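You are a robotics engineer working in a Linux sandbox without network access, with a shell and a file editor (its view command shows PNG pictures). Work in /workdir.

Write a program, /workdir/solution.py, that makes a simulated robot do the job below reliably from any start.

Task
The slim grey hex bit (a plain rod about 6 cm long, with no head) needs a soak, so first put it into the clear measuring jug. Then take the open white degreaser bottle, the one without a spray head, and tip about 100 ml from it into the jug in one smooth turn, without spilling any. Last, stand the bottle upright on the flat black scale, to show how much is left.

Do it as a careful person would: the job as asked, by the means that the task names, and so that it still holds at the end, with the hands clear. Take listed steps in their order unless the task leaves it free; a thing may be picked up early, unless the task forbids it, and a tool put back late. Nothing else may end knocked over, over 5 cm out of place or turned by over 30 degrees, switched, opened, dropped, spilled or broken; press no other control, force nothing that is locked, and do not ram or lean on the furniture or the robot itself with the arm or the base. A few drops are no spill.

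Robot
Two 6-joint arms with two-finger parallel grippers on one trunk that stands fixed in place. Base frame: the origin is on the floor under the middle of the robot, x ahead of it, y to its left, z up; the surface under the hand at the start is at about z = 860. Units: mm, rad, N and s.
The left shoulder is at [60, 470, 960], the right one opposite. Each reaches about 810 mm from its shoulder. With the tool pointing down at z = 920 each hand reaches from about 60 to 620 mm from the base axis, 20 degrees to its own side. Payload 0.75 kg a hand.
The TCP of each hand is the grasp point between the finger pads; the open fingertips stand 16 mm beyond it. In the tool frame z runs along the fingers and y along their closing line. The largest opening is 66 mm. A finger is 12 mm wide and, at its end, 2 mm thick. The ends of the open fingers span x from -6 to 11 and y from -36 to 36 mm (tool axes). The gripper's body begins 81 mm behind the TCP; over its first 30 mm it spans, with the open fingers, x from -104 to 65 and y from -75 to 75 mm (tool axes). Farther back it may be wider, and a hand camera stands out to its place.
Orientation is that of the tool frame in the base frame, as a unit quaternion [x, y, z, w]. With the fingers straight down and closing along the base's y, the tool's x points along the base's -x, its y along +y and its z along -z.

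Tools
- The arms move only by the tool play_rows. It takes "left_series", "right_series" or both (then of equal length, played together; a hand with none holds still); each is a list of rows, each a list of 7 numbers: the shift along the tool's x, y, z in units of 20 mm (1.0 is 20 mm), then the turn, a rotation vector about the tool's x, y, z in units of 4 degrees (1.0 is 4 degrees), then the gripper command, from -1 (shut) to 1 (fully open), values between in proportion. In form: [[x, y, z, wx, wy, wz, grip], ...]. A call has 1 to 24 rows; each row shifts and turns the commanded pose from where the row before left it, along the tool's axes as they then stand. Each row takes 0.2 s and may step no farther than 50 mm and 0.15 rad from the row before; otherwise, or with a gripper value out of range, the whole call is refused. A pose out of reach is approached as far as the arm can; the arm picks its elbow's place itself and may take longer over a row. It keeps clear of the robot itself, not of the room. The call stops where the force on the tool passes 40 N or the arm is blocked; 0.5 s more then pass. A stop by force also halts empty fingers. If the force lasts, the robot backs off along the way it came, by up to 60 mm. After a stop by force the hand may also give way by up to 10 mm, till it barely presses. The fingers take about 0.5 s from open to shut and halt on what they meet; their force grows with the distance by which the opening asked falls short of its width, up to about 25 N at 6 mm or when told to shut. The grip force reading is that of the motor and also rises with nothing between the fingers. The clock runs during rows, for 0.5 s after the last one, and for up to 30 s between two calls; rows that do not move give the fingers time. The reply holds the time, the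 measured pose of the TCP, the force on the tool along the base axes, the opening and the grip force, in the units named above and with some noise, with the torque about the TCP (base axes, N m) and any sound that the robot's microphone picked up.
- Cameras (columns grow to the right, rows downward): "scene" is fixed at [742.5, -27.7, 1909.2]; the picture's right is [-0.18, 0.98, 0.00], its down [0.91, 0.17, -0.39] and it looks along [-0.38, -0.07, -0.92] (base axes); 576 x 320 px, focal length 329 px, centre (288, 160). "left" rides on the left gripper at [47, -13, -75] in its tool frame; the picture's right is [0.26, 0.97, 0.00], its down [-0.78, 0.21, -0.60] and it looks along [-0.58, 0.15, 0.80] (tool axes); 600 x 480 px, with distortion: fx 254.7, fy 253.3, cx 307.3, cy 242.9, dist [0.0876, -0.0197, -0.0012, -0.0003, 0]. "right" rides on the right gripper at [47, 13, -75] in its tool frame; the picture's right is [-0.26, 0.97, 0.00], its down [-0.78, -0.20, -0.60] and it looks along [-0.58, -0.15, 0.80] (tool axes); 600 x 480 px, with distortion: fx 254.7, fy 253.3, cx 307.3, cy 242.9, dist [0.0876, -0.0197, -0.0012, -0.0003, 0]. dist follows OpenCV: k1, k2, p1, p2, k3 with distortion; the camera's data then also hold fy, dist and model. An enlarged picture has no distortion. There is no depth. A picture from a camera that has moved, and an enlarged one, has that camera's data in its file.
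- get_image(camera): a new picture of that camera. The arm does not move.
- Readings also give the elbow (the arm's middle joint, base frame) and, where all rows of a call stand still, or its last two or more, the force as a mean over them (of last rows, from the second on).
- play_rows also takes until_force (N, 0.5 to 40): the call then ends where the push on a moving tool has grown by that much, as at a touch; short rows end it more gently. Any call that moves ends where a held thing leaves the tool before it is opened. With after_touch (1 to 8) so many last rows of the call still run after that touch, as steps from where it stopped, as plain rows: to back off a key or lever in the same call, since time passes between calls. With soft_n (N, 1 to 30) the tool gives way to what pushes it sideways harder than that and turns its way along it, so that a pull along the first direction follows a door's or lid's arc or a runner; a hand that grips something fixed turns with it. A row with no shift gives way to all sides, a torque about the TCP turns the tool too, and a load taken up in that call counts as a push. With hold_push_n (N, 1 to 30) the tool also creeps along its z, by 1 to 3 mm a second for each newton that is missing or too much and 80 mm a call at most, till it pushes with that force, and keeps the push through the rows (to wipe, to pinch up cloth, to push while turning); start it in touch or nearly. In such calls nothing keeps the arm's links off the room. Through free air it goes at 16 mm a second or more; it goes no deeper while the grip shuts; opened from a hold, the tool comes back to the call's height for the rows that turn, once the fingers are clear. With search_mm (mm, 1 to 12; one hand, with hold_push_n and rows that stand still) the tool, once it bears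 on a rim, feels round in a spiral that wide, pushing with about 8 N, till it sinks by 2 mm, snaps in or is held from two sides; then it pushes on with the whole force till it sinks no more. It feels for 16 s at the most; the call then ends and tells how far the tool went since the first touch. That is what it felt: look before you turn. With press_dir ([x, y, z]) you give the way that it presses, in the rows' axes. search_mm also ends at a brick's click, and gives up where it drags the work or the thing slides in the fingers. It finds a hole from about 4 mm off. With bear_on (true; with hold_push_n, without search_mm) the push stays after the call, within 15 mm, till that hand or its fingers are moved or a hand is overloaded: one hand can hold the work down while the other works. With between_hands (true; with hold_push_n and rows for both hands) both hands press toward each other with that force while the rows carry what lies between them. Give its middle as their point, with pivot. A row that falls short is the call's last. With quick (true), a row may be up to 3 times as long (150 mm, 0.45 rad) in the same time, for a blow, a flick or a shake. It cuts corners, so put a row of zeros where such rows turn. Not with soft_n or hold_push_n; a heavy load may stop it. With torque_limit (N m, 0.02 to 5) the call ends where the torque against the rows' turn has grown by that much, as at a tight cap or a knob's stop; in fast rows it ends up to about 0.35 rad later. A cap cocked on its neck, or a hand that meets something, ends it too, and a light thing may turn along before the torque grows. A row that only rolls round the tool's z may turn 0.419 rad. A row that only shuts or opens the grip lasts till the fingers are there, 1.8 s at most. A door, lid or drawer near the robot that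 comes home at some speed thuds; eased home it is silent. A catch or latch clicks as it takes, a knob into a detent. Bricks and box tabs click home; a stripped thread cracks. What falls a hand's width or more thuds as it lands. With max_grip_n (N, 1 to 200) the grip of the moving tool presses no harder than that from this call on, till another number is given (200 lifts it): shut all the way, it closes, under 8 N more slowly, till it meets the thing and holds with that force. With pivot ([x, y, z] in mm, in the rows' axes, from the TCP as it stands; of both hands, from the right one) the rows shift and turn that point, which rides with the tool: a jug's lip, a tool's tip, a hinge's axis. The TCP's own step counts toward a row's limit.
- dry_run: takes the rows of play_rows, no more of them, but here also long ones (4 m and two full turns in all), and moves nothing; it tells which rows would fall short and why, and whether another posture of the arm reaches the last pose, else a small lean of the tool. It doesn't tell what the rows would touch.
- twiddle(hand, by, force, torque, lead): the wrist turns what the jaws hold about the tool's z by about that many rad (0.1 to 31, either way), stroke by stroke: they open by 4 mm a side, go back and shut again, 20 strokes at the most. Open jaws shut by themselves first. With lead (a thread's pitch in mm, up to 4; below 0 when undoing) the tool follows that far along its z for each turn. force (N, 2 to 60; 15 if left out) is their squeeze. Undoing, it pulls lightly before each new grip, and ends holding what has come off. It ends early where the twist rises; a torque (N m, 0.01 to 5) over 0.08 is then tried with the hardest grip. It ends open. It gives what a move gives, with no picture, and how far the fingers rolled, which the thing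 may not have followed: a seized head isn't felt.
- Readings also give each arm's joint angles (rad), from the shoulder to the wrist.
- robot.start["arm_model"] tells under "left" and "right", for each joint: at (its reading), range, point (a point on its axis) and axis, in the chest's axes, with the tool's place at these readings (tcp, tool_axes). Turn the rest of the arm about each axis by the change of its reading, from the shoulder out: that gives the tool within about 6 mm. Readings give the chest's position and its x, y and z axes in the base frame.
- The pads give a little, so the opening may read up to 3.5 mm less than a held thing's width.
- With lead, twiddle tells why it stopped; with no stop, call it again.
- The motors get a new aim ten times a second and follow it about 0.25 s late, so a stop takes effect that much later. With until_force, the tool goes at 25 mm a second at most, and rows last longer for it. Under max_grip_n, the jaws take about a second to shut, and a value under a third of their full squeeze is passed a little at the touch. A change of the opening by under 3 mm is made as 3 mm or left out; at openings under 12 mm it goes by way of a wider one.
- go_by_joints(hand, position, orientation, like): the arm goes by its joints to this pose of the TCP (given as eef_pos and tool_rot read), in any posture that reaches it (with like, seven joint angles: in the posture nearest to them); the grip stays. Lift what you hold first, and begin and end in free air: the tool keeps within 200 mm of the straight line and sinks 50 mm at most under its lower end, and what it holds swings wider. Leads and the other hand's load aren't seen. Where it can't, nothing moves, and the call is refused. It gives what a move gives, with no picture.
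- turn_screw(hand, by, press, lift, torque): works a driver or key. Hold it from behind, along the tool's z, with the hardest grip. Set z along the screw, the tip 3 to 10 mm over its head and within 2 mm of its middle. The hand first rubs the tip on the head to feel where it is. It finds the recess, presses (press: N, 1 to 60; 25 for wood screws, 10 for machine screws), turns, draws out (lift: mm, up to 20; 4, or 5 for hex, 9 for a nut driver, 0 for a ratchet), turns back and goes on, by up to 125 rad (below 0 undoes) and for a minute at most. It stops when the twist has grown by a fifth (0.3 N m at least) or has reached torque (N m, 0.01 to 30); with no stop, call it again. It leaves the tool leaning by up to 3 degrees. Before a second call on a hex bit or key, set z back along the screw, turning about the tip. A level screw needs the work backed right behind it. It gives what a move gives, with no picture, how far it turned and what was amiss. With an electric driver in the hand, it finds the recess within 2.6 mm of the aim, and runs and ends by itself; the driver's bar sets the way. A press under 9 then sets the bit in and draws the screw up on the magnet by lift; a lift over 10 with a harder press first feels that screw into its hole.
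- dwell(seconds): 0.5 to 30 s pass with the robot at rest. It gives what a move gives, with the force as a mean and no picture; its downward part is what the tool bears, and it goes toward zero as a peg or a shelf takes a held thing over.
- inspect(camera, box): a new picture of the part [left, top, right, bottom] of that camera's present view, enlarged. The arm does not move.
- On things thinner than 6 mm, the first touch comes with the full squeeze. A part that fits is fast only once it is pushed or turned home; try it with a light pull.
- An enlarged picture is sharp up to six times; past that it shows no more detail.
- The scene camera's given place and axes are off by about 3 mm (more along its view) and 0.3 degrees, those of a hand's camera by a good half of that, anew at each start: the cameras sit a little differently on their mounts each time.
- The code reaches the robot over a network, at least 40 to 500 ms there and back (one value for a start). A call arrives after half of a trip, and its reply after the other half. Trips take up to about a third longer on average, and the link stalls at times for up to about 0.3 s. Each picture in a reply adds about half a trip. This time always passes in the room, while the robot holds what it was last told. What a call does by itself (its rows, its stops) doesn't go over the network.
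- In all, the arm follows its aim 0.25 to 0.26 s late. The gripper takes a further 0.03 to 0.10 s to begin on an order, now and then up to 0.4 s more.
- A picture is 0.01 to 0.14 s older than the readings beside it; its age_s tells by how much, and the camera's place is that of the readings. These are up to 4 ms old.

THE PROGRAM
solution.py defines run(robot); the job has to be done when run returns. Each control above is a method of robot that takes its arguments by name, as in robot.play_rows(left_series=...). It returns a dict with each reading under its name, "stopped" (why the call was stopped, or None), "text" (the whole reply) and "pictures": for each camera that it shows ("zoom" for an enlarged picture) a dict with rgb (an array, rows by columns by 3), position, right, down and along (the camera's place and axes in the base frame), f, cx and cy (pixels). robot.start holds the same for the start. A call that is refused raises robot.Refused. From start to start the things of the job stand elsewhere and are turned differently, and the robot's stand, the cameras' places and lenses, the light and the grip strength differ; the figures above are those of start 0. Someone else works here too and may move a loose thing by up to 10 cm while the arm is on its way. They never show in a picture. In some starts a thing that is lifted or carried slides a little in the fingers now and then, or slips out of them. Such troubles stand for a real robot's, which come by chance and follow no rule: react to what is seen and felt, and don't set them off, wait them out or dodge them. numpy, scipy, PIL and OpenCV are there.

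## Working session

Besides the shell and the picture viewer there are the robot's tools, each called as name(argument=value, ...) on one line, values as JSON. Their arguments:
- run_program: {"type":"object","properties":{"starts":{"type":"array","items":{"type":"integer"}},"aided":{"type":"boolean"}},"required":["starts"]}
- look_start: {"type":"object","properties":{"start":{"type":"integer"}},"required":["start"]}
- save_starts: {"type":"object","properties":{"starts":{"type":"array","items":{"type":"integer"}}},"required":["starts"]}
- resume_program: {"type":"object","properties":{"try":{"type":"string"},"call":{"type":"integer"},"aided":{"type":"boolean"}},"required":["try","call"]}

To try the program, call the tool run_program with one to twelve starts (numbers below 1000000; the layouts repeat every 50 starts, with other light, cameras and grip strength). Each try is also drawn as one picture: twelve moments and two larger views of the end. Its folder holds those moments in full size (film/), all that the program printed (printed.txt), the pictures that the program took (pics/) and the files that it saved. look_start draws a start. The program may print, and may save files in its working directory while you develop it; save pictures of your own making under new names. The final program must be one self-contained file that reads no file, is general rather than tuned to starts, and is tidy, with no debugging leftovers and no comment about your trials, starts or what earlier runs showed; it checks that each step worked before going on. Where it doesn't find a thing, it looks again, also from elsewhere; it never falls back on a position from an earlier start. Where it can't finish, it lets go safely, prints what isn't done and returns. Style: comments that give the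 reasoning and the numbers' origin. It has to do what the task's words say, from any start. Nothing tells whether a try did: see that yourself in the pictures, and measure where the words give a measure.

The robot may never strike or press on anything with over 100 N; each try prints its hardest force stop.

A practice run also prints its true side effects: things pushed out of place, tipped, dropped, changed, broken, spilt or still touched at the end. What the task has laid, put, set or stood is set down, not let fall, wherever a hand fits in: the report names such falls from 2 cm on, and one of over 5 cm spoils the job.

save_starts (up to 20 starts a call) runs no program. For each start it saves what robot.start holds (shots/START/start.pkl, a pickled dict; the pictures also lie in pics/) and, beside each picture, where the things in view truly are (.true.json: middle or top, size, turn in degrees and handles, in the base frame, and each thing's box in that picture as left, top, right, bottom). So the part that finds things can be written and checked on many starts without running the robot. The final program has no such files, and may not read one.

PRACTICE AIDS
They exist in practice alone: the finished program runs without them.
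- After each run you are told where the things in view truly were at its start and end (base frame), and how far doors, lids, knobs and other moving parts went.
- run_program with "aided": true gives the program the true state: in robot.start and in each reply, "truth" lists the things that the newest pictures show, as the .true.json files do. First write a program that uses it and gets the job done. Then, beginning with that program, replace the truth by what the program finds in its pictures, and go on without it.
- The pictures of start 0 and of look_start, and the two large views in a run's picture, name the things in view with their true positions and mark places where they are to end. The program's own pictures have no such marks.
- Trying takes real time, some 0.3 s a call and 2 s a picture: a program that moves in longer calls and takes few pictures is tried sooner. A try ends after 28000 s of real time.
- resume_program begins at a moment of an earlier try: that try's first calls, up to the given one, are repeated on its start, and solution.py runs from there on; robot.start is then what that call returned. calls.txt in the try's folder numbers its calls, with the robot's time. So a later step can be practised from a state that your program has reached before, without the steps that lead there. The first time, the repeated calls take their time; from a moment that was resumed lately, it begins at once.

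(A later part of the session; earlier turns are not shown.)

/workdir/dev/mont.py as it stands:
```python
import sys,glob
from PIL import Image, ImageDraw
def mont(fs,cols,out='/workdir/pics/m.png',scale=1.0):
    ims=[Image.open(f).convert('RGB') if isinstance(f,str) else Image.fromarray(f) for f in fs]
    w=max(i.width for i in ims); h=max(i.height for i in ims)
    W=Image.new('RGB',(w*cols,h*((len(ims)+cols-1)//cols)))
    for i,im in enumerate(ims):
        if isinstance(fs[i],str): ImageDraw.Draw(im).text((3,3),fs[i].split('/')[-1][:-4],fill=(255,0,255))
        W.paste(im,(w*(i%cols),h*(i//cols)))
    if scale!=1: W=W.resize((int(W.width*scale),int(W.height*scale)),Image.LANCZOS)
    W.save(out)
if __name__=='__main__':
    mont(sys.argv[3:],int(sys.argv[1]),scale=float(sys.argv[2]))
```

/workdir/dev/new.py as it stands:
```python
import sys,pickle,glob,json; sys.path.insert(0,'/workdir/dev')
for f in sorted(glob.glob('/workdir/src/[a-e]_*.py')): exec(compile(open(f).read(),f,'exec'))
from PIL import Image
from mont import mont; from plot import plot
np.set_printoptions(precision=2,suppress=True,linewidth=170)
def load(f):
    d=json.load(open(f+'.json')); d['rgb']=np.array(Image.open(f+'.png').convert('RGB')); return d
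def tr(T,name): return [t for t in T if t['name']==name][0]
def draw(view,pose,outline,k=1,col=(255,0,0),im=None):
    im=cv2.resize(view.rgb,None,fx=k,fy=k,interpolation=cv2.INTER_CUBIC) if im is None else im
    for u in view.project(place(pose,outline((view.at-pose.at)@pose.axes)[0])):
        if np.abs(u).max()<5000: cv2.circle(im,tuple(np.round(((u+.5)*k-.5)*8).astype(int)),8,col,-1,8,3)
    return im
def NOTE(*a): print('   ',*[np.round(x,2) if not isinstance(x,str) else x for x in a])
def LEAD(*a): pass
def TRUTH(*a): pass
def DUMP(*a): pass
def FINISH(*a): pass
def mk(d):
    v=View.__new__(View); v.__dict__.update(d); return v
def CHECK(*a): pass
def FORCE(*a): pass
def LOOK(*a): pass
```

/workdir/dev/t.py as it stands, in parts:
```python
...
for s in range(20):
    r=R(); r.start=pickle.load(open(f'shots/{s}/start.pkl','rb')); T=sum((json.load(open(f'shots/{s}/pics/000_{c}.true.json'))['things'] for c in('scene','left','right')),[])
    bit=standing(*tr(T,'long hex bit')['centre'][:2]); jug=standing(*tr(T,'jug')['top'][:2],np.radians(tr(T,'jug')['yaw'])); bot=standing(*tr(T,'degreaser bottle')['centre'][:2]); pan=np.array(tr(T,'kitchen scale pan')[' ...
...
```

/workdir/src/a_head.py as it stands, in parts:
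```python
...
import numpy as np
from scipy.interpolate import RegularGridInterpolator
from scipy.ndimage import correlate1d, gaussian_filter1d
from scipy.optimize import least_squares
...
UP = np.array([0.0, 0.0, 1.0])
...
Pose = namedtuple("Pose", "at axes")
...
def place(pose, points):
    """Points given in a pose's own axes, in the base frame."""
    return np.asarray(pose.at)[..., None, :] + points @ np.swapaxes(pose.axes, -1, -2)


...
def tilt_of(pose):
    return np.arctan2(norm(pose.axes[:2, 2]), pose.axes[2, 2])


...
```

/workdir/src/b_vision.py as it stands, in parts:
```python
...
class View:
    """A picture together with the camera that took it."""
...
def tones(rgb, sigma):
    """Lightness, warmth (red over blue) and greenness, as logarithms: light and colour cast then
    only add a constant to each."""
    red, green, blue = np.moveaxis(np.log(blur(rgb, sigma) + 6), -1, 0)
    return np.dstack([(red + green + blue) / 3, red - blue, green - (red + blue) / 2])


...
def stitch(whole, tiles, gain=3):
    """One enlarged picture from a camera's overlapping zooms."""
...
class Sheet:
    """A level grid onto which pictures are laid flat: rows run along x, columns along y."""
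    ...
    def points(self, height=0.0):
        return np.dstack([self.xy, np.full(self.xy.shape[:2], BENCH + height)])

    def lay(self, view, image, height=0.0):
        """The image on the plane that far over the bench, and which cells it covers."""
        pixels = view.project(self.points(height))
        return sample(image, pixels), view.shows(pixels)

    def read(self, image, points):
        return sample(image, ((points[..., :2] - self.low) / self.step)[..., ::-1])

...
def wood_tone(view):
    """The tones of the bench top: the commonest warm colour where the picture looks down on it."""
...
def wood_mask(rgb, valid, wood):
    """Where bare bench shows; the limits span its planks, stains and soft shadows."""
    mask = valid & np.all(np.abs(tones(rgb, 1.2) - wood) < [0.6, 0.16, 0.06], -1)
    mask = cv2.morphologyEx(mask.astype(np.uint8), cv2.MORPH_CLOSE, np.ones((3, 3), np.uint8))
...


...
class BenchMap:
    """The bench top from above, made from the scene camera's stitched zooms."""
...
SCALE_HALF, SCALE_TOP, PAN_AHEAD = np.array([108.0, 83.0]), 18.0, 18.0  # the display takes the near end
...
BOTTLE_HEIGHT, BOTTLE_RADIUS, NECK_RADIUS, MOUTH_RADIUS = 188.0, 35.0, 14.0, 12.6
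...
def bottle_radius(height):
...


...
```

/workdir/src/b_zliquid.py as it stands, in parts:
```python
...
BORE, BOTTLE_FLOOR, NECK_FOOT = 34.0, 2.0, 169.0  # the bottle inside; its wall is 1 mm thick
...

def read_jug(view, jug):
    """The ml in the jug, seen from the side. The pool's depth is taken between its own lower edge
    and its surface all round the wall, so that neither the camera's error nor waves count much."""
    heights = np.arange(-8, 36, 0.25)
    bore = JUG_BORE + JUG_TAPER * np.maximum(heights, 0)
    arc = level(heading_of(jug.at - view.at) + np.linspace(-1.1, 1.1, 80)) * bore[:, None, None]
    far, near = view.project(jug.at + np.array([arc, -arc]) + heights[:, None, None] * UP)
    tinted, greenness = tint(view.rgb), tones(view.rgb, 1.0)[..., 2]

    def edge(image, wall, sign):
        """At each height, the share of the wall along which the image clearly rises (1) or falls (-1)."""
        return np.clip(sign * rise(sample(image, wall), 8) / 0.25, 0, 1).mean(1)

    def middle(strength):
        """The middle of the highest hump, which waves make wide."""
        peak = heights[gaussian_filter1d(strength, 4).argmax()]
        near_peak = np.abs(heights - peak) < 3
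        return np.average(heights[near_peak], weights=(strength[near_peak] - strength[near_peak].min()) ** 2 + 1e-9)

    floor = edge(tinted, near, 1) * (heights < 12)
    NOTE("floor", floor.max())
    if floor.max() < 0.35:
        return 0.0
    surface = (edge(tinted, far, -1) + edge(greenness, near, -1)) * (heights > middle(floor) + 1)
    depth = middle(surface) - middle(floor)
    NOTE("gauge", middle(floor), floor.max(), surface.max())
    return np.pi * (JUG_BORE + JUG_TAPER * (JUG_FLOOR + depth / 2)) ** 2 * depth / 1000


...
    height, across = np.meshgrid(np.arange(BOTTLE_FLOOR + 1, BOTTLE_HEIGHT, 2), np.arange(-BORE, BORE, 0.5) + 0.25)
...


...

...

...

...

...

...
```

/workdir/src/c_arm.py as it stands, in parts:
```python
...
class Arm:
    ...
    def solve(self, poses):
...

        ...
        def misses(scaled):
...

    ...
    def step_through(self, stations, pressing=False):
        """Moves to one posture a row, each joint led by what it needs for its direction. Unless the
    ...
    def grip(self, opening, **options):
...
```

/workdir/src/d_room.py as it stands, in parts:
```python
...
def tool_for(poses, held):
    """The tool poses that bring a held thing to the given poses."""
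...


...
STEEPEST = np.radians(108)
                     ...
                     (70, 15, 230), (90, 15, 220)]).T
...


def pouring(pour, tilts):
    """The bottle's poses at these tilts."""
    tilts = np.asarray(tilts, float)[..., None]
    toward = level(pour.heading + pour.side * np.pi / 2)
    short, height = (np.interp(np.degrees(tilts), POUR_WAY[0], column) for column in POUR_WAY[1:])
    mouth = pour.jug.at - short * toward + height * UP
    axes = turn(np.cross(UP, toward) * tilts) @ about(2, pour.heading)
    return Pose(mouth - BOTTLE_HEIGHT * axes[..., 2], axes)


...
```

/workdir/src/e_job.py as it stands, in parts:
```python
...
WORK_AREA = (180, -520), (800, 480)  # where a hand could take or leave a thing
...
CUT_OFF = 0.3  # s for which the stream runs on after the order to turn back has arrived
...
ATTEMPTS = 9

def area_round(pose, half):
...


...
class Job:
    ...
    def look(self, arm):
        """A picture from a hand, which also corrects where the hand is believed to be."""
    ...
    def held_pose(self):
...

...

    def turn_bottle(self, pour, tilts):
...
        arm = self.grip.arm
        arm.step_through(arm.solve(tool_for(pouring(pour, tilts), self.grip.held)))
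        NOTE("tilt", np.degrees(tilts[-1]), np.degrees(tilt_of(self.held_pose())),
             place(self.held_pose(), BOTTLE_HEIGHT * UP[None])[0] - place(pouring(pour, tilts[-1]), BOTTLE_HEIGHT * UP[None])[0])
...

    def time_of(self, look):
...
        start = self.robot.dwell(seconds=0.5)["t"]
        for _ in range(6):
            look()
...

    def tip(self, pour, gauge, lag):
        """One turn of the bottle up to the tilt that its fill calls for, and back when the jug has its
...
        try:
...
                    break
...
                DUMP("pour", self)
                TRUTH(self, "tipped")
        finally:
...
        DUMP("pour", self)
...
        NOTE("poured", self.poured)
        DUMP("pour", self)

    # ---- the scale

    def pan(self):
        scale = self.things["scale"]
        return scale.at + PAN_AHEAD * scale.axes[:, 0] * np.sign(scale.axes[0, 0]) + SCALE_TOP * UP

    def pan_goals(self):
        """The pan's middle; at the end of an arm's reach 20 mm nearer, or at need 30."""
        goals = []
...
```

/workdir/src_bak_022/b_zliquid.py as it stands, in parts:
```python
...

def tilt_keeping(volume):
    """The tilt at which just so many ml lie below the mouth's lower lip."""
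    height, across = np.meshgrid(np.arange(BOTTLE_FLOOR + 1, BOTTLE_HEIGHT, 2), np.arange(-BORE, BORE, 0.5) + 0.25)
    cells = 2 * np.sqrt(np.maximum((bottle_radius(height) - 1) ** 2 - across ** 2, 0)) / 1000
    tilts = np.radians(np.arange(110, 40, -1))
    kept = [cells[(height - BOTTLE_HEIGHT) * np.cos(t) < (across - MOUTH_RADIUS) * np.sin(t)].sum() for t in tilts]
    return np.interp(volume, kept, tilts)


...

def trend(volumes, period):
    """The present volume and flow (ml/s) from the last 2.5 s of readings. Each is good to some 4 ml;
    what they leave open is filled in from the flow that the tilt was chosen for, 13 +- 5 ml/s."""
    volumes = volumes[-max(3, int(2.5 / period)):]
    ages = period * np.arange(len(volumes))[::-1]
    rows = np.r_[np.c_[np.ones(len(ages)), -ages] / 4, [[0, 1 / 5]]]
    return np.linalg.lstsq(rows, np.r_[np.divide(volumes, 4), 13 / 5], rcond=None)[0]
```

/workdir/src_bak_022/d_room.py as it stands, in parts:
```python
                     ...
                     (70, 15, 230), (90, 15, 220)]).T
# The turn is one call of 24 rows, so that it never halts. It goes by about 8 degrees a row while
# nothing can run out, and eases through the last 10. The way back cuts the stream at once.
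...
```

```bash
cd /workdir && python3 - <<'EOF'
import re
p='src/b_zliquid.py'; s=open(p).read()
a=s.index('def tilt_keeping'); b=s.index('def read_jug')
s=s[:a]+s[b:]
s=s[:s.index('def trend')]+'''def head_table():
    """How high the liquid stands over the mouth's lower lip, as a function of tilt and ml in the bottle."""
    height, across = np.meshgrid(np.arange(BOTTLE_FLOOR + 1, BOTTLE_HEIGHT, 2), np.arange(-BORE, BORE, 0.5) + 0.25)
    cells = 2 * np.sqrt(np.maximum((bottle_radius(height) - 1) ** 2 - across ** 2, 0)).ravel() / 1000
    tilts, volumes, heads = np.radians(np.arange(0, 120, 1.0)), np.arange(0, 560, 4.0), []
    for tilt in tilts:
        over_lip = ((height - BOTTLE_HEIGHT) * np.cos(tilt) - (across - MOUTH_RADIUS) * np.sin(tilt)).ravel()
        order = over_lip.argsort()
        heads.append(np.interp(volumes, np.cumsum(cells[order]), over_lip[order]))
    return RegularGridInterpolator((tilts, volumes), heads, bounds_error=False, fill_value=0)


class Stream:
    """Reckons what runs into the jug. The lip is a weir, whose flow goes with the square of the head.
    A degree of tilt is worth some 15 ml, so the sum is kept for many errors of the tilt at once,
    and the readings of the jug decide between them."""

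    WEIR = 0.245  # ml/s at a head of 1 mm: a round weir of the mouth's size, with a coefficient of 0.45
    ERRORS, LIKELY_ERROR = np.radians(np.linspace(-4, 4, 81)), np.radians(0.7)
    SCATTER, OFFSET = 4.0, 4.0  # ml: what waves do to one reading, and the viewpoint to all of them

    def __init__(self, in_bottle, in_jug):
        self.head, self.total = head_table(), in_bottle + in_jug
        self.volumes, self.flows = np.full(len(self.ERRORS), float(in_jug)), np.zeros(len(self.ERRORS))
        self.misses = np.zeros((0, len(self.ERRORS)))

    def tilt_for(self, volume, flow):
        """The least tilt at which so many ml/s still run when the jug has that volume."""
        tilts = np.radians(np.arange(20, 110, 0.1))
        return tilts[np.argmax((self.head((tilts, self.total - volume)) > np.sqrt(flow / self.WEIR)) | (tilts == tilts[-1]))]

    def run(self, tilts, seconds):
        """So much time passes, while the bottle goes evenly from one of the tilts to the next."""
        steps = int(seconds / 0.05) + 1
        for tilt in np.interp(np.linspace(0, 1, steps), np.linspace(0, 1, len(tilts)), tilts):
            self.flows = self.WEIR * np.maximum(self.head((tilt + self.ERRORS, self.total - self.volumes)), 0) ** 2
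            self.volumes = self.volumes + self.flows * seconds / steps

    def note(self, reading):
        """Wave crests make a shallow pool look deeper: by the scale, 50 ml read as 65 and 100 ml as 100."""
        self.misses = np.r_[self.misses, [reading - (30 + 0.7 * self.volumes)]]

    def estimate(self):
        """The ml in the jug and the ml/s that are running."""
        shared = self.misses.sum(0) ** 2 / (len(self.misses) + (self.SCATTER / self.OFFSET) ** 2)
        misfit = ((self.misses ** 2).sum(0) - shared) / self.SCATTER ** 2 + (self.ERRORS / self.LIKELY_ERROR) ** 2
        return np.average([self.volumes, self.flows], 1, np.exp((misfit.min() - misfit) / 2))


'''
open(p,'w').write(s)

p='src/a_head.py'; s=open(p).read()
s=s.replace("from scipy.ndimage import","from scipy.interpolate import RegularGridInterpolator\nfrom scipy.ndimage import")
open(p,'w').write(s)

p='src/d_room.py'; s=open(p).read()
a=s.index('# The turn is one call of 24 rows'); b=s.index('def pouring')
s=s[:a]+'''# The share of the tilt after each row. The turn fits into one call, so that it never halts: it goes
# by about 7 degrees a row while nothing can run out, and eases through the last 10. The way back
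# cuts the stream at once.
TIP_PACE = np.interp(np.arange(23), [0, 2, 11, 14, 17, 22], [3, 7.3, 7.3, 3, 1.3, 0.6])
BACK_PACE = np.interp(np.arange(23), [0, 1, 17, 22], [3, 5, 5, 1])
TIP_SHARES, BACK_SHARES = np.cumsum(TIP_PACE) / TIP_PACE.sum(), 1 - np.cumsum(BACK_PACE) / BACK_PACE.sum()


'''+s[b:]
open(p,'w').write(s)

p='src/e_job.py'; s=open(p).read()
a=s.index('WANTED, TOLERANCE'); b=s.index('ATTEMPTS = 9')
s=s[:a]+'''WANTED, TOLERANCE = 100.0, 25.0  # ml
LAST_FLOW = 12.0  # ml/s as the jug gets its share: slow enough to time, and a degree less still leaves a stream
CUT_OFF = 0.3  # s for which the stream runs on after the order to turn back has arrived
MENISCUS = 19.0  # ml by which a calm pool reads too high, as its edge climbs 2.5 mm up the wall
'''+s[b:]
a=s.index('    def turn_bottle'); b=s.index('    # ---- the scale')
s=s[:a]+'''    def turn_bottle(self, pour, tilts):
        """Turns the bottle through the tilts, one a row, and gives the tilt that it truly comes to."""
        arm = self.grip.arm
        arm.step_through(arm.solve(tool_for(pouring(pour, tilts), self.grip.held)))
        NOTE("tilt", np.degrees(tilts[-1]), np.degrees(tilt_of(self.held_pose())),
             place(self.held_pose(), BOTTLE_HEIGHT * UP[None])[0] - place(pouring(pour, tilts[-1]), BOTTLE_HEIGHT * UP[None])[0])
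        return tilt_of(self.held_pose())

    def time_of(self, look):
        """How long a look takes. Only moves tell the time: a dwell lasts 0.5 s more than is asked,
        and its round trip is two thirds of a picture's."""
        start = self.robot.dwell(seconds=0.5)["t"]
        for _ in range(6):
            look()
        return (self.robot.dwell(seconds=0.5)["t"] - start - 1) / (6 + 2 / 3)

    def tip(self, pour, gauge, lag):
        """One turn of the bottle up to the tilt that its fill calls for, and back when the jug has its
        share. The stream is reckoned up to the moment at which the next order will reach the robot."""
        stream, self.fill = Stream(self.fill, self.poured), None
        rest = 0.25 + 2 / 3 * lag  # after the hand has come to a stand: the call's end, and a round trip
        try:
            tilt = self.turn_bottle(pour, stream.tilt_for(WANTED, LAST_FLOW) * TIP_SHARES)
            stream.run(tilt * np.r_[0, TIP_SHARES], 0.2 * len(TIP_SHARES))
            stream.run([tilt], rest)
            for _ in range(int(20 / lag)):
                self.poured, flow = stream.estimate()
                due = (WANTED - self.poured) / max(flow, 2) - CUT_OFF
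                NOTE("estimate", self.poured, flow, due, lag)
                if due < lag:
                    time.sleep(max(due, 0))
                    break
                if due > 2.7 and tilt < STEEPEST - 0.02:  # the stream would thin out and break: the turn goes on
                    before, tilt = tilt, self.turn_bottle(pour, tilt + np.array([0.005, 0.01, 0.015]))
                    stream.run([before, before, tilt, tilt], 0.85 + rest)
                stream.note(reading := gauge())
                stream.run([tilt], lag)
                NOTE("volume", reading)
                DUMP("pour", self)
                TRUTH(self, "tipped")
        finally:
            self.turn_bottle(pour, tilt_of(self.held_pose()) * BACK_SHARES)
        NOTE("right after", gauge())
        DUMP("pour", self)
        self.robot.dwell(seconds=4)  # the waves die down
        self.poured = max(gauge() - MENISCUS, 0)
        NOTE("poured", self.poured)
        DUMP("pour", self)

'''+s[b:]
open(p,'w').write(s)
EOF
cat > dev/g11.py <<'EOF'
exec(open('/workdir/dev/new.py').read())
t=time.process_time(); s=Stream(230,0); print(time.process_time()-t)
for fill in(130,160,230,300,400,450):
    s=Stream(fill,0); T=s.tilt_for(100,12)
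    for d in(0,-1,-2):
        s=Stream(fill,0); t=time.process_time(); s.run((T+np.radians(d))*np.r_[0,TIP_SHARES],4.6); c=time.process_time()-t; s.run([T+np.radians(d)],.5); out=[]
        for k in range(14):
            v,f=s.volumes[40],s.flows[40]; out.append(f'{v:.0f}/{f:.0f}/{(100-v)/max(f,2)-.3:.1f}')
            if v>100: break
            s.run([T+np.radians(d)],.5)
        print(fill,np.degrees(T).round(1),d,round(c,3),*out)
EOF
python3 dev/g11.py
```

```text
0.029733300999999934
130 102.8 0 0.003 81/29/0.4 92/19/0.1 100/13/-0.3 105/9/-0.9
130 102.8 -1 0.003 72/29/0.7 84/20/0.5 92/14/0.3 98/10/-0.1 102/7/-0.6
130 102.8 -2 0.003 63/29/1.0 75/20/0.9 83/15/0.8 89/11/0.7 94/8/0.4 98/6/0.0 101/5/-0.4
160 99.0 0 0.003 65/32/0.8 78/24/0.6 89/18/0.3 96/14/-0.0 103/11/-0.5
160 99.0 -1 0.003 54/29/1.3 66/22/1.2 76/17/1.1 84/14/0.9 90/11/0.6 95/9/0.2 99/8/-0.2 103/6/-0.7
160 99.0 -2 0.003 43/26/1.9 55/20/1.9 64/16/2.0 71/13/1.9 77/11/1.9 82/9/1.7 86/8/1.6 89/7/1.3 92/6/1.1 95/5/0.8 97/4/0.4 99/4/-0.1 101/3/-0.6
230 94.5 0 0.003 58/32/1.0 72/25/0.8 83/20/0.6 92/16/0.2 99/13/-0.2 105/11/-0.7
230 94.5 -1 0.003 47/28/1.6 59/22/1.6 69/18/1.4 77/15/1.3 84/12/1.0 89/10/0.7 94/9/0.4 98/8/-0.1 102/7/-0.5
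230 94.5 -2 0.003 36/24/2.4 47/19/2.5 55/16/2.5 63/13/2.6 69/11/2.5 74/10/2.5 78/8/2.4 82/7/2.2 85/6/2.0 88/6/1.8 91/5/1.5 93/4/1.2 95/4/0.8 97/4/0.4
300 90.7 0 0.003 56/31/1.1 70/25/0.9 80/20/0.7 89/16/0.4 97/14/-0.1 103/11/-0.6
300 90.7 -1 0.003 45/27/1.8 56/22/1.7 66/18/1.6 74/14/1.5 81/13/1.2 86/11/1.0 91/9/0.7 95/8/0.3 99/7/-0.2 103/6/-0.7
300 90.7 -2 0.003 34/23/2.6 44/18/2.7 52/15/2.8 59/13/2.9 65/11/2.9 70/10/2.8 75/8/2.7 79/7/2.6 82/6/2.5 85/6/2.3 88/5/2.1 90/5/1.8 92/4/1.5 94/4/1.1
400 85.7 0 0.003 58/30/1.1 71/24/0.9 82/19/0.6 91/16/0.3 98/13/-0.1 104/11/-0.7
400 85.7 -1 0.003 46/26/1.7 58/21/1.7 68/17/1.6 75/14/1.4 82/12/1.2 87/10/0.9 92/9/0.6 97/8/0.1 100/7/-0.3
400 85.7 -2 0.003 36/22/2.6 46/18/2.7 54/15/2.8 61/13/2.8 67/11/2.8 72/9/2.8 76/8/2.7 80/7/2.5 83/6/2.4 86/6/2.2 89/5/1.9 91/5/1.6 93/4/1.3 95/4/0.9
450 83.1 0 0.003 60/29/1.1 73/23/0.9 83/18/0.6 92/15/0.2 99/13/-0.2 105/11/-0.7
450 83.1 -1 0.003 49/26/1.7 60/20/1.6 70/17/1.5 77/14/1.4 83/12/1.1 89/10/0.9 93/9/0.5 97/8/0.1 101/7/-0.4
450 83.1 -2 0.003 39/22/2.5 49/18/2.6 57/14/2.7 63/12/2.7 69/10/2.7 73/9/2.7 78/8/2.6 81/7/2.5 84/6/2.3 87/5/2.1 90/5/1.8 92/4/1.5 94/4/1.2 96/4/0.8
```

```bash
cd /workdir && grep -H "scale bared" runs/02[0-2]*/log.txt | sed 's/runs.//;s/.log.txt.scale bared//' | tr '\n' ';'; echo; grep -n "" runs/022_start811/calls.txt | awk '{print $1,$2,$4,$5}' | tail -130 | tr '\n' ';' | cut -c1-3000; grep -v "lead\|^line" runs/022_start811/log.txt | grep -B8 "scale is no"
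```

```text
021_start0 46;021_start19 10;021_start4 351;021_start53 38;021_start6 0;021_start9 0;022_start123451 0;022_start310010 0;022_start424212 0;022_start555505 8;022_start70002 0;022_start811 1655;022_start811 11;022_start9008 0;022_start999913 291;
143:143 229.7 play_rows ;144:144 229.9 get_image ;145:145 230.7 inspect ;146:146 232.1 play_rows ;147:147 233.0 play_rows ;148:148 234.0 play_rows ;149:149 234.9 play_rows ;150:150 235.9 play_rows ;151:151 236.9 play_rows ;152:152 238.0 play_rows ;153:153 238.9 play_rows ;154:154 239.9 play_rows ;155:155 241.0 play_rows ;156:156 242.0 play_rows ;157:157 243.0 play_rows ;158:158 244.0 play_rows ;159:159 245.0 play_rows ;160:160 246.0 play_rows ;161:161 247.7 play_rows ;162:162 249.5 play_rows ;163:163 250.9 play_rows ;164:164 252.0 play_rows ;165:165 252.3 get_image ;166:166 253.1 inspect ;167:167 255.9 play_rows ;168:168 256.1 inspect ;169:169 257.8 play_rows ;170:170 258.1 get_image ;171:171 258.7 inspect ;172:172 262.7 play_rows ;173:173 263.6 play_rows ;174:174 263.9 get_image ;175:175 265.7 dwell ;176:176 266.0 inspect ;177:177 266.4 inspect ;178:178 266.7 inspect ;179:179 268.1 dwell ;180:180 268.3 get_image ;181:181 268.9 inspect ;182:182 270.1 play_rows ;183:183 271.1 play_rows ;184:184 271.3 inspect ;185:185 277.0 play_rows ;186:186 277.2 inspect ;187:187 277.7 inspect ;188:188 278.1 inspect ;189:189 278.5 inspect ;190:190 284.5 play_rows ;191:191 284.8 inspect ;192:192 288.7 play_rows ;193:193 289.9 play_rows ;194:194 290.2 inspect ;195:195 294.1 play_rows ;196:196 294.4 get_image ;197:197 294.9 inspect ;198:198 295.4 inspect ;199:199 297.0 play_rows ;200:200 298.8 play_rows ;201:201 299.1 inspect ;202:202 302.7 play_rows ;203:203 303.0 get_image ;204:204 303.5 inspect ;205:205 306.2 play_rows ;206:206 307.1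 play_rows ;207:207 309.7 play_rows ;208:208 310.7 play_rows ;209:209 312.4 play_rows ;210:210 314.6 play_rows ;211:211 317.2 play_rows ;212:212 318.7 play_rows ;213:213 320.2 play_rows ;214:214 321.8 play_rows ;215:215 323.3 play_rows ;216:216 329.0 play_rows ;217:217 330.7 play_rows ;218:218 331.0 get_image ;219:219 331.3 inspect ;220:220 331.7 inspect ;221:221 332.1 inspect ;222:222 332.5 inspect ;223:223 332.9 inspect ;224:224 333.2 inspect ;225:225 333.6 inspect ;226:226 341.9 play_rows ;227:227 342.9 play_rows ;228:228 343.1 get_image ;229:229 343.9 inspect ;230:230 346.1 play_rows ;231:231 347.1 play_rows ;232:232 347.4 get_image ;233:233 348.1 inspect ;234:234 350.3 play_rows ;235:235 351.2 play_rows ;236:236 352.2 play_rows ;237:237 353.2 play_rows ;238:238 354.2 play_rows ;239:239 354.4 get_image ;240:240 355.2 inspect ;241:241 357.1 play_rows ;242:242 358.1 play_rows ;243:243 359.3 play_rows ;244:244 360.3 play_rows ;245:245 361.2 play_rows ;246:246 361.5 get_image ;247:247 362.2 inspect ;248:248 363.3 play_rows ;249:249 364.3 play_rows ;250:250 365.2 play_rows ;251:251 366.2 play_rows ;252:252 368.0 play_rows ;253:253 369.7 play_rows ;254:254 371.2 play_rows ;255:255 371.4 get_image ;256:256 372.1 inspect ;257:257 374.8 play_rows ;258:258 375.1 inspect ;259:259 378.5 play_rows ;260:260 378.8 get_image ;261:261 379.5 inspect ;262:262 379.9 inspect ;263:263 382.0 play_rows ;264:264 384.4 play_rows ;265:265 385.3 play_rows ;2
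poured 100.0 108.63
caution 1.0
in place [-1.27 -0.04 -0.09] 0.39 0.49
look right NOT LOCATED
bottle fit [-0.34 -0.36 -1.71] [0.91 0.93] [0.96]
held [-12.79  -2.05 179.17] [572.33  28.76 921.37] 26.9
   truth held {'centre': [573.0, 32.0, 1016.0], 'yaw': 131.0, 'tilt': 1, 'foot_top_z': [921.0, 1111.0]} [ 573.82   30.28 1015.35]
scale bared 1655
TROUBLE the scale is no longer where it was
```

```bash
cd /workdir && cat > dev/s1.py <<'EOF'
exec(open('/workdir/dev/new.py').read())
import re
ims=[]
for d,n in(('022_start811',198),):
    for k in (n,262):
        v=View(load(f'runs/{d}/pics/{k}_zoom'))
        l=re.findall(r'^scale \[([^\]]*)\]',open(f'runs/{d}/log.txt').read(),re.M)[0]; at=np.array(l.split(),float)
        scale=Pose(at,np.eye(3)); sheet=Sheet(*area_round(scale,190),1); rgb,valid=sheet.lay(v,v.rgb,SCALE_TOP)
        inside=np.all(np.abs((sheet.points()-scale.at)@scale.axes)[...,:2]<SCALE_HALF-5,-1)
        m=wood_mask(rgb,valid,wood_tone(v)); o=rgb.copy(); o[m&inside]=(255,0,0); print((m&inside).sum(),wood_tone(v))
        ims+=[rgb,o]
mont(ims,4,scale=1)
EOF
python3 dev/s1.py
```

```text
0 [5.27 0.35 0.04]Traceback (most recent call last):
  File "/workdir/dev/s1.py", line 6, in <module>
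    v=View(load(f'runs/{d}/pics/{k}_zoom'))
           ~~~~^^^^^^^^^^^^^^^^^^^^^^^^^^^
  File "<string>", line 7, in load
FileNotFoundError: [Errno 2] No such file or directory: 'runs/022_start811/pics/262_zoom.json'
```

View /workdir/pics/m.png

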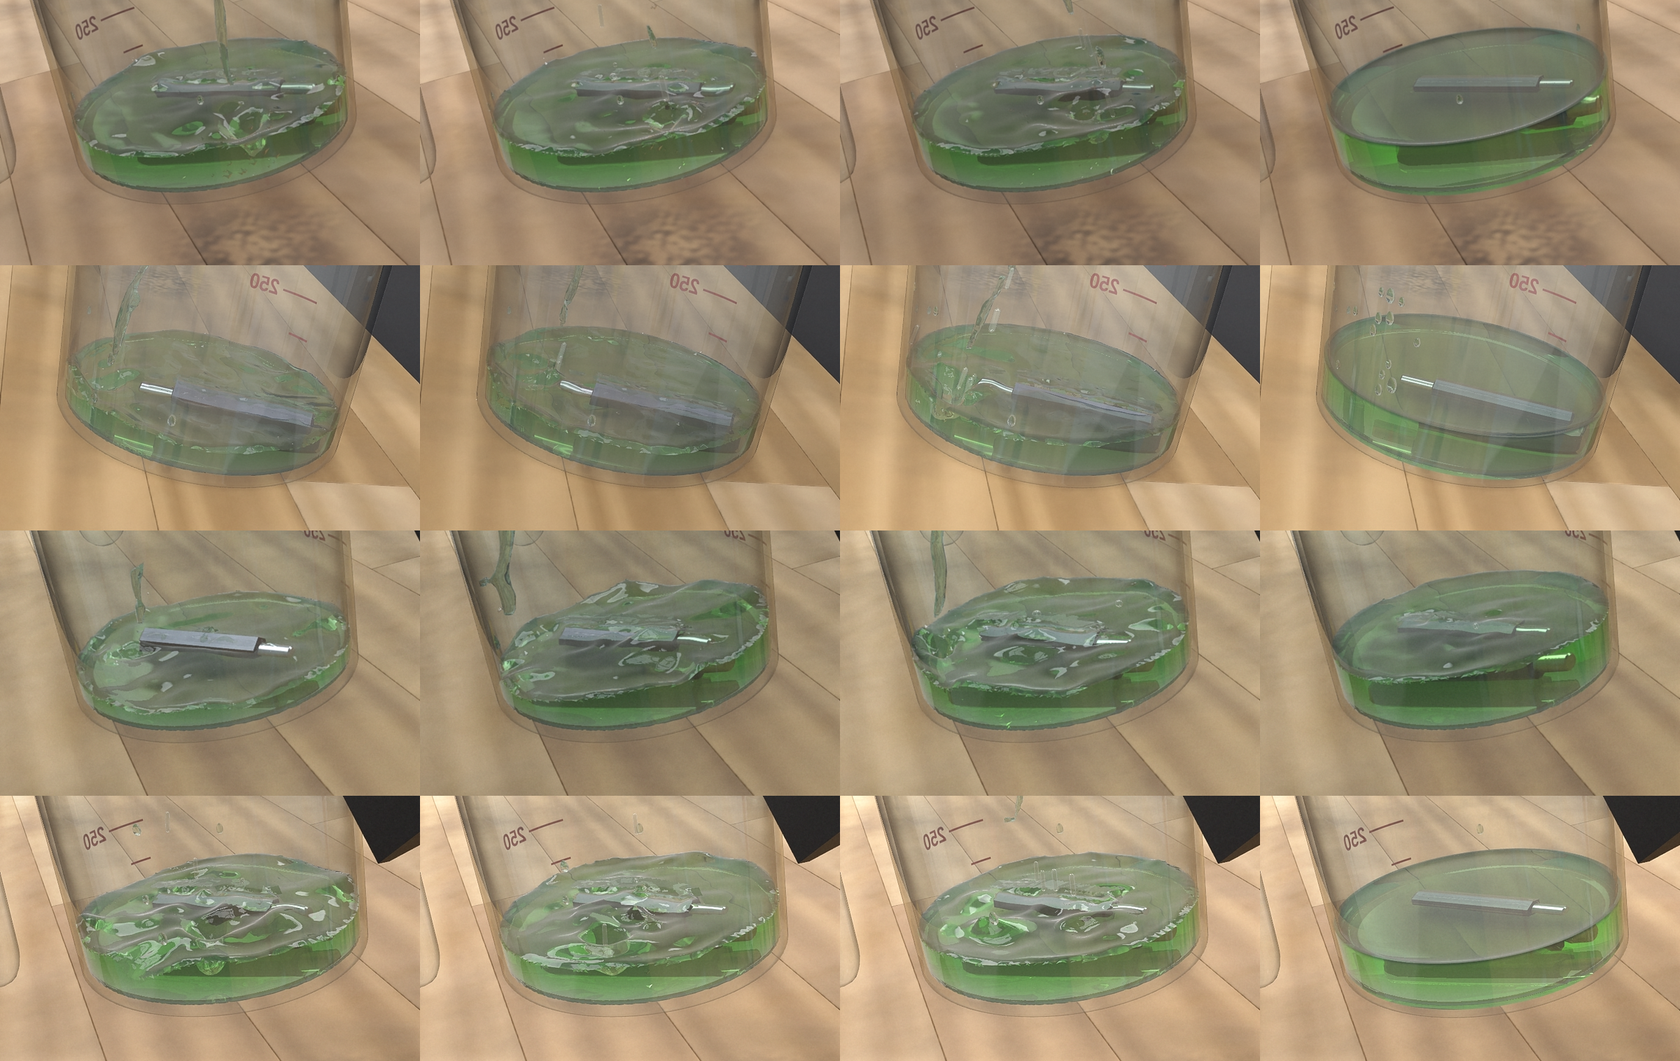

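```bash
cd /workdir && ls runs/022_start811/pics | grep png | tail -22 | tr '\n' ' '; sed -i 's/for k in (n,262)/for k in (n-1,261)/' dev/s1.py && python3 dev/s1.py
```

```text
255_zoom.png 256_zoom.png 257_zoom.png 258_zoom.png 259_zoom.png 260_zoom.png 263_right.png 264_zoom.png 267_right.png 268_zoom.png 275_right.png 276_zoom.png 282_right.png 283_zoom.png 292_right.png 293_zoom.png 295_zoom.png 297_right.png 298_zoom.png 299_zoom.png 309_zoom.png 310_zoom.png Traceback (most recent call last):
  File "/workdir/dev/s1.py", line 6, in <module>
    v=View(load(f'runs/{d}/pics/{k}_zoom'))
           ~~~~^^^^^^^^^^^^^^^^^^^^^^^^^^^
  File "<string>", line 7, in load
FileNotFoundError: [Errno 2] No such file or directory: 'runs/022_start811/pics/197_zoom.json'
```

View /workdir/pics/m.png

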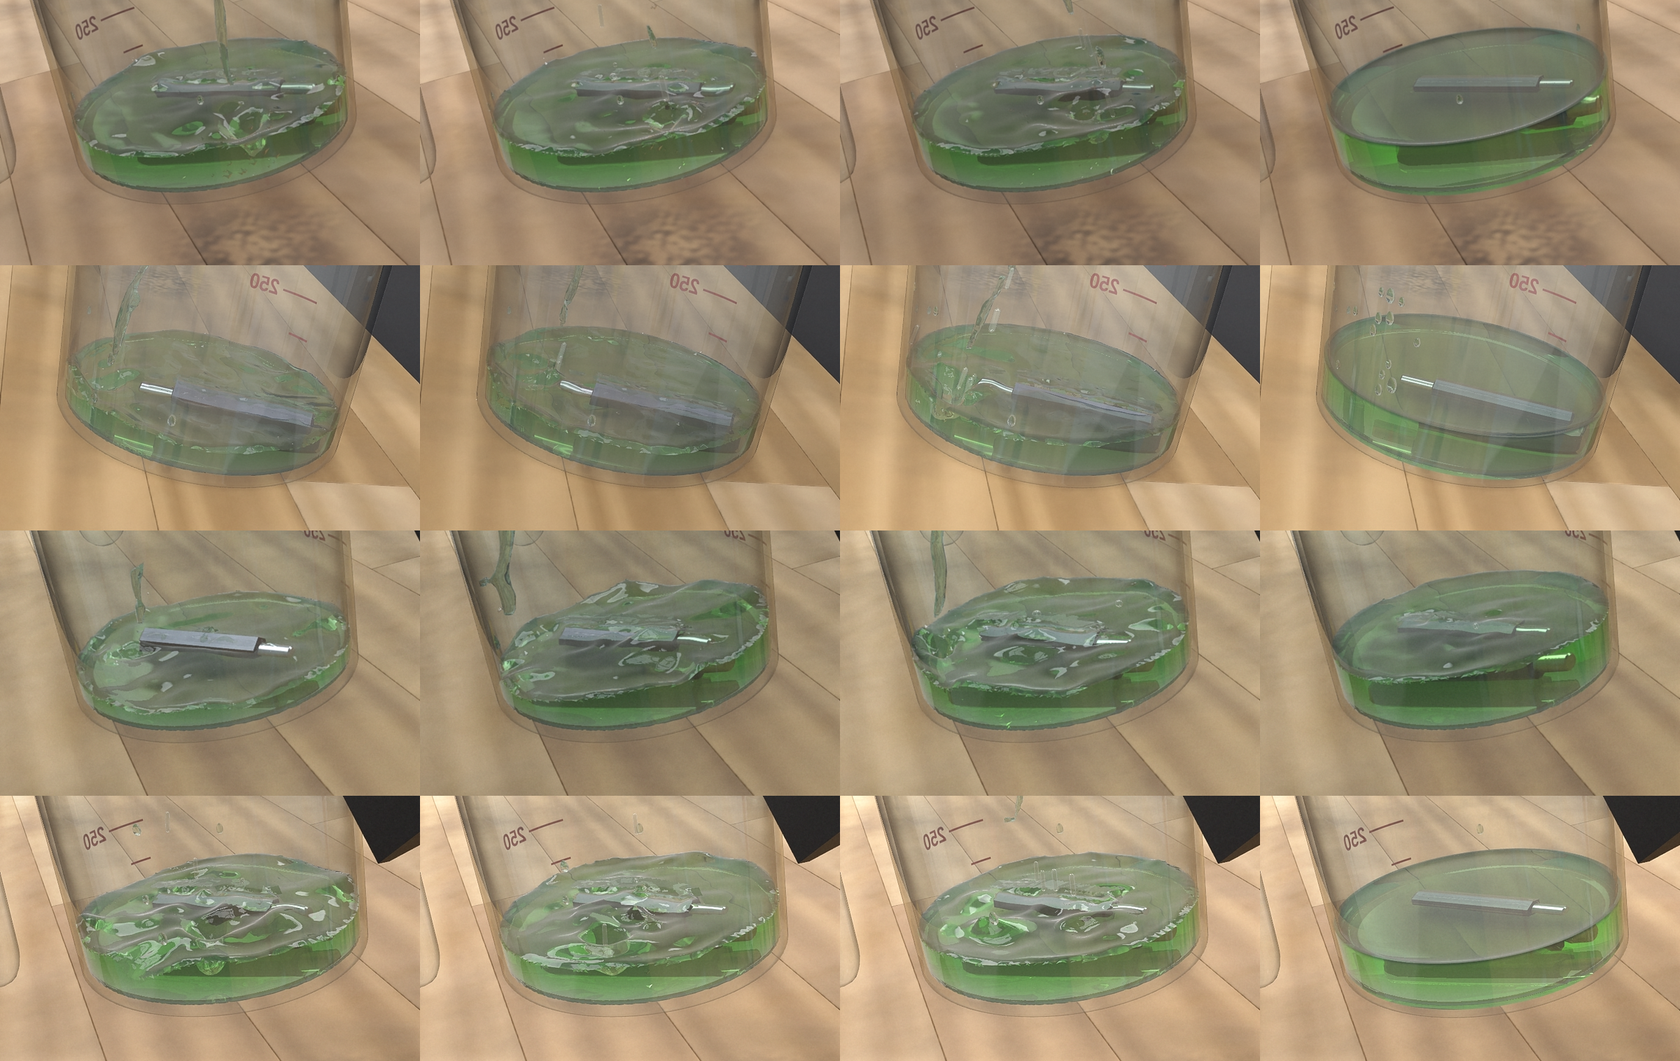

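```bash
cd /workdir && python3 - <<'EOF'
import glob,json
for f in sorted(glob.glob('runs/022_start811/pics/*.json'))[-48:]:
    d=json.load(open(f)); print(f.split('/')[-1][:-5],'S' if d['position'][2]>1700 else 'h',end='; ')
EOF
```

```text
195_right h; 196_zoom h; 198_zoom S; 200_right h; 201_zoom h; 205_left h; 207_zoom h; 208_zoom h; 209_zoom h; 211_right h; 212_zoom h; 215_zoom S; 218_zoom h; 219_zoom h; 220_zoom h; 221_zoom h; 223_zoom h; 226_zoom S; 229_right h; 230_zoom h; 231_zoom S; 234_zoom S; 236_right h; 237_zoom h; 253_scene S; 254_zoom S; 255_zoom S; 256_zoom S; 257_zoom S; 258_zoom S; 259_zoom S; 260_zoom S; 263_right h; 264_zoom S; 267_right h; 268_zoom h; 275_right h; 276_zoom h; 282_right h; 283_zoom h; 292_right h; 293_zoom h; 295_zoom S; 297_right h; 298_zoom h; 299_zoom S; 309_zoom S; 310_zoom S; 
```

```bash
cd /workdir && sed -i 's/for k in (n-1,261)/for k in (231,299)/' dev/s1.py && python3 dev/s1.py
```

```text
1653 [5.21 0.37 0.04]
11 [5.24 0.37 0.04]
```

View /workdir/pics/m.png

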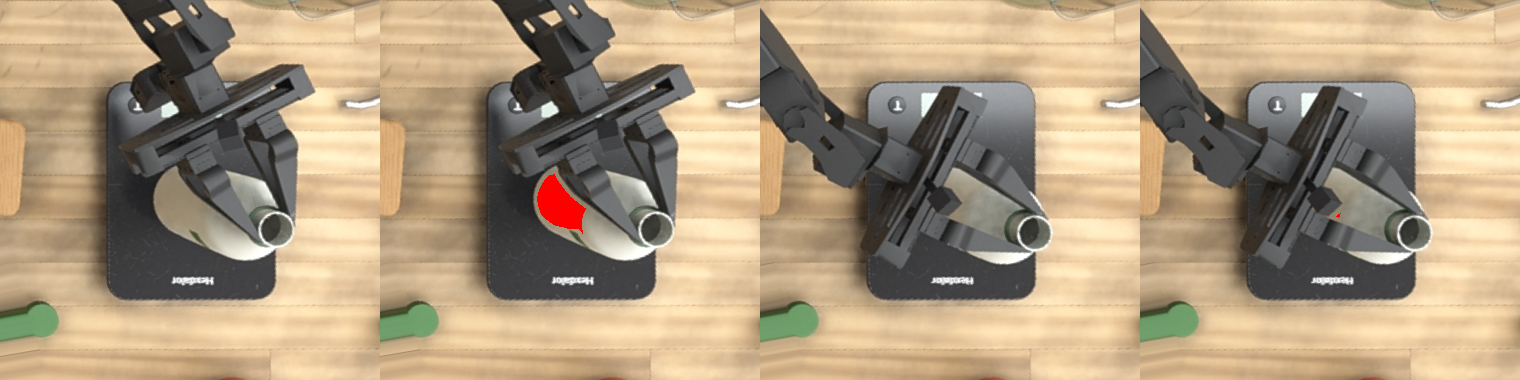

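```bash
cd /workdir && ls shots | tr '\n' ' '; cat > dev/s2.py <<'EOF'
exec(open('/workdir/dev/new.py').read())
def NOTE(*a): pass
ims=[]
for s in sys.argv[1:]:
    st=pickle.load(open(f'shots/{s}/start.pkl','rb')); v=View(st['pictures']['scene']); v=stitch(v,[])
    m=BenchMap(v); rgb,_=m.sheet.lay(v,v.rgb)
    room=cv2.distanceTransform(m.wood.astype(np.uint8),cv2.DIST_L2,5)*2
    o=rgb.copy(); o[m.wood]=o[m.wood]*.75+np.array([0,0,60]); o[room>41]=o[room>41]*.6+np.array([0,100,0])
    cv2.putText(o,s,(4,24),0,.9,(255,0,0),2); ims.append(o)
mont(ims,4,scale=.7)
EOF
python3 dev/s2.py $(seq 0 19)
```

```text
0 1 10 11 12 13 14 15 16 17 18 19 2 3 4 5 6 7 8 9 
```

View /workdir/pics/m.png

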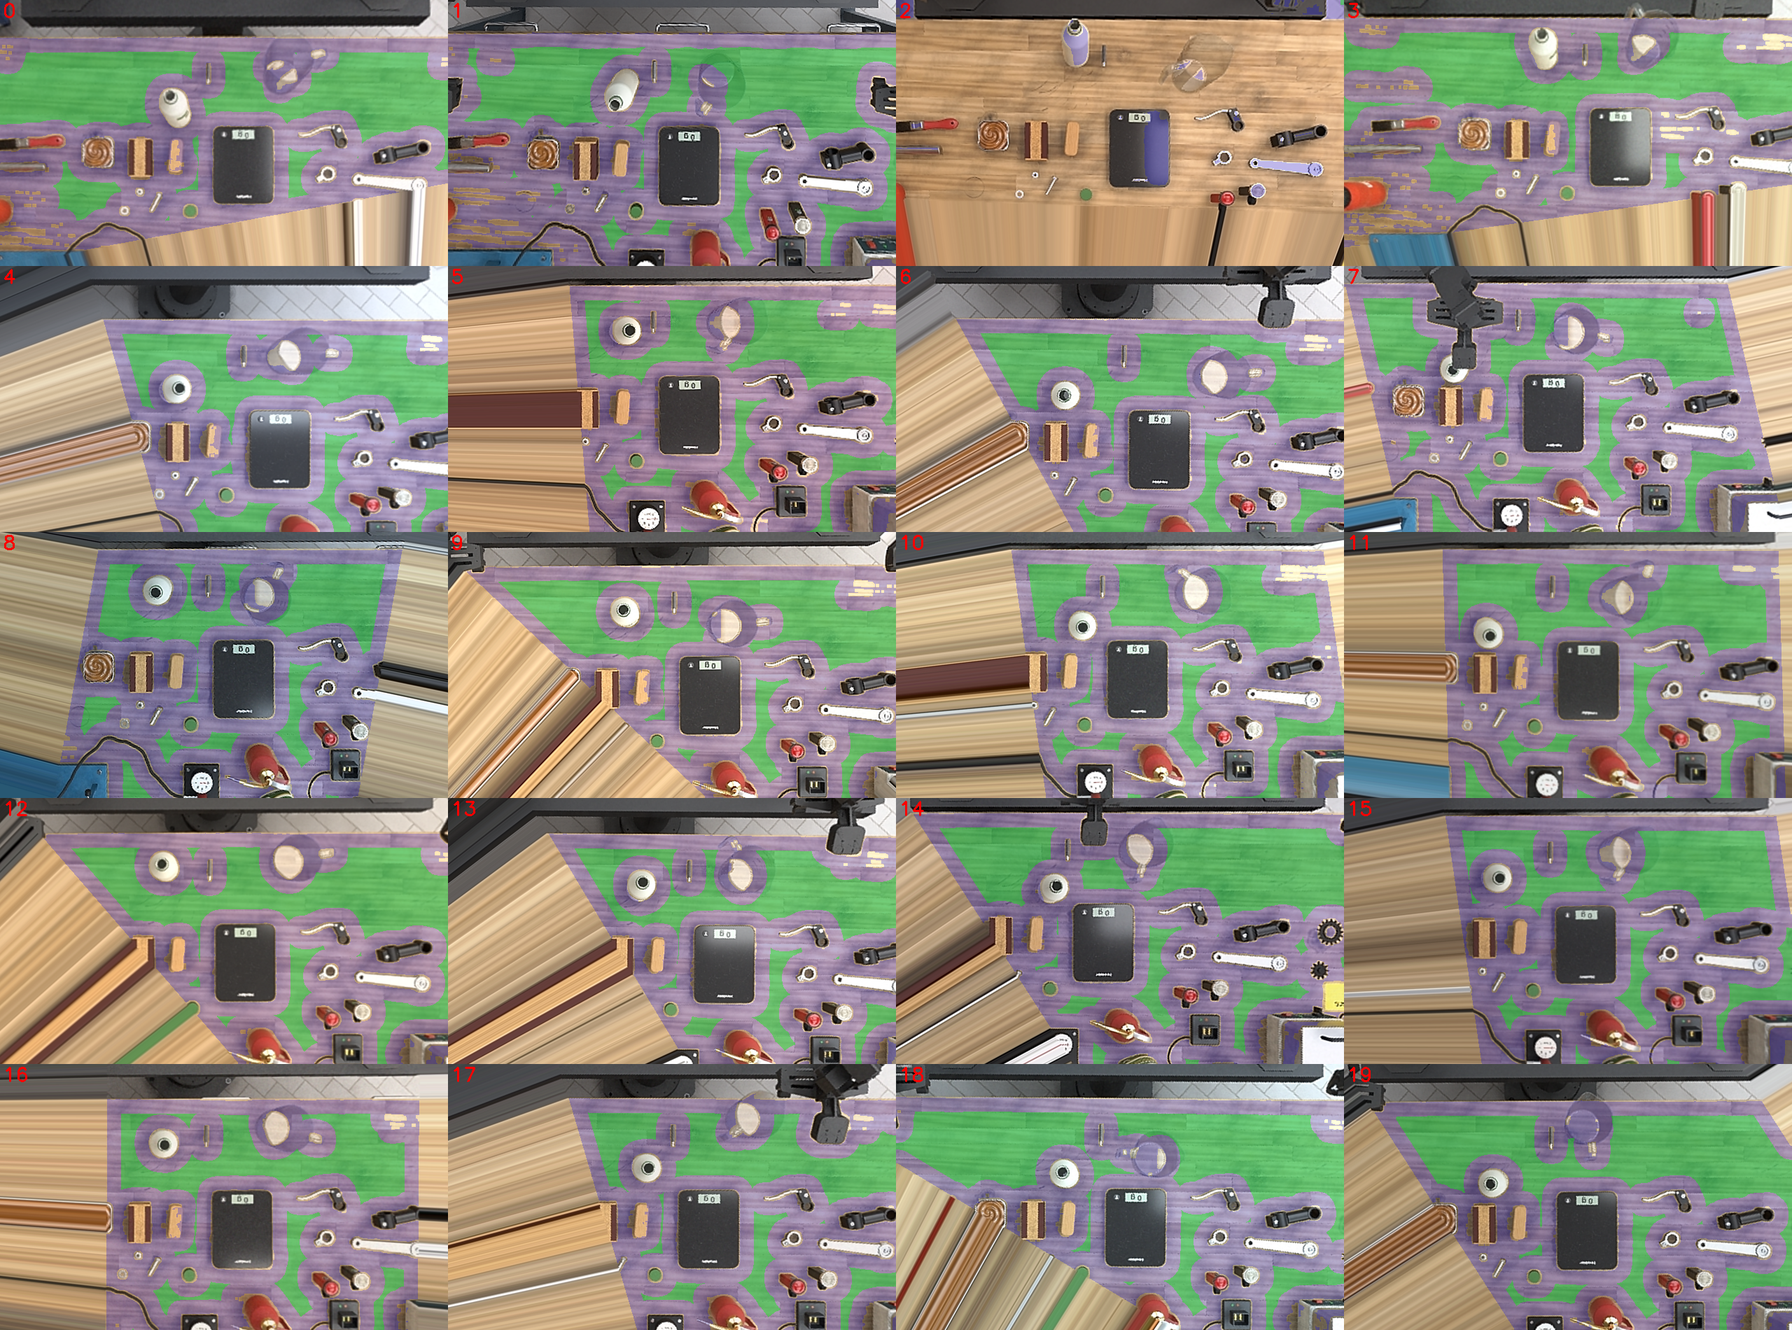

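```bash
cd /workdir && cat > dev/s3.py <<'EOF'
exec(open('/workdir/dev/new.py').read())
ims=[]
for s in sys.argv[1:]:
    st=pickle.load(open(f'shots/{s}/start.pkl','rb')); v=View(st['pictures']['scene']); print(s,wood_tone(v)); ims.append(v.rgb)
    tone=tones(v.rgb[::6,::6],.5).reshape(-1,3); print(np.histogram(tone[tone[:,0]>3.2,1],np.arange(0,1.,.04))[0])
mont(ims,2,scale=1)
EOF
python3 dev/s3.py 2 3
```

```text
2 [ 5.08  0.14 -0.01]
[  24  230  638 1081  147   91   58  134  120   67  149  341  608  442  310  198   87   25   12    7    8    4    4    5]
3 [5.19 0.41 0.07]
[1010  454  108   82   86  434  123  158  292  416  412  342  263  148   43   12   10    4    4    1    4    1    3    2]
```

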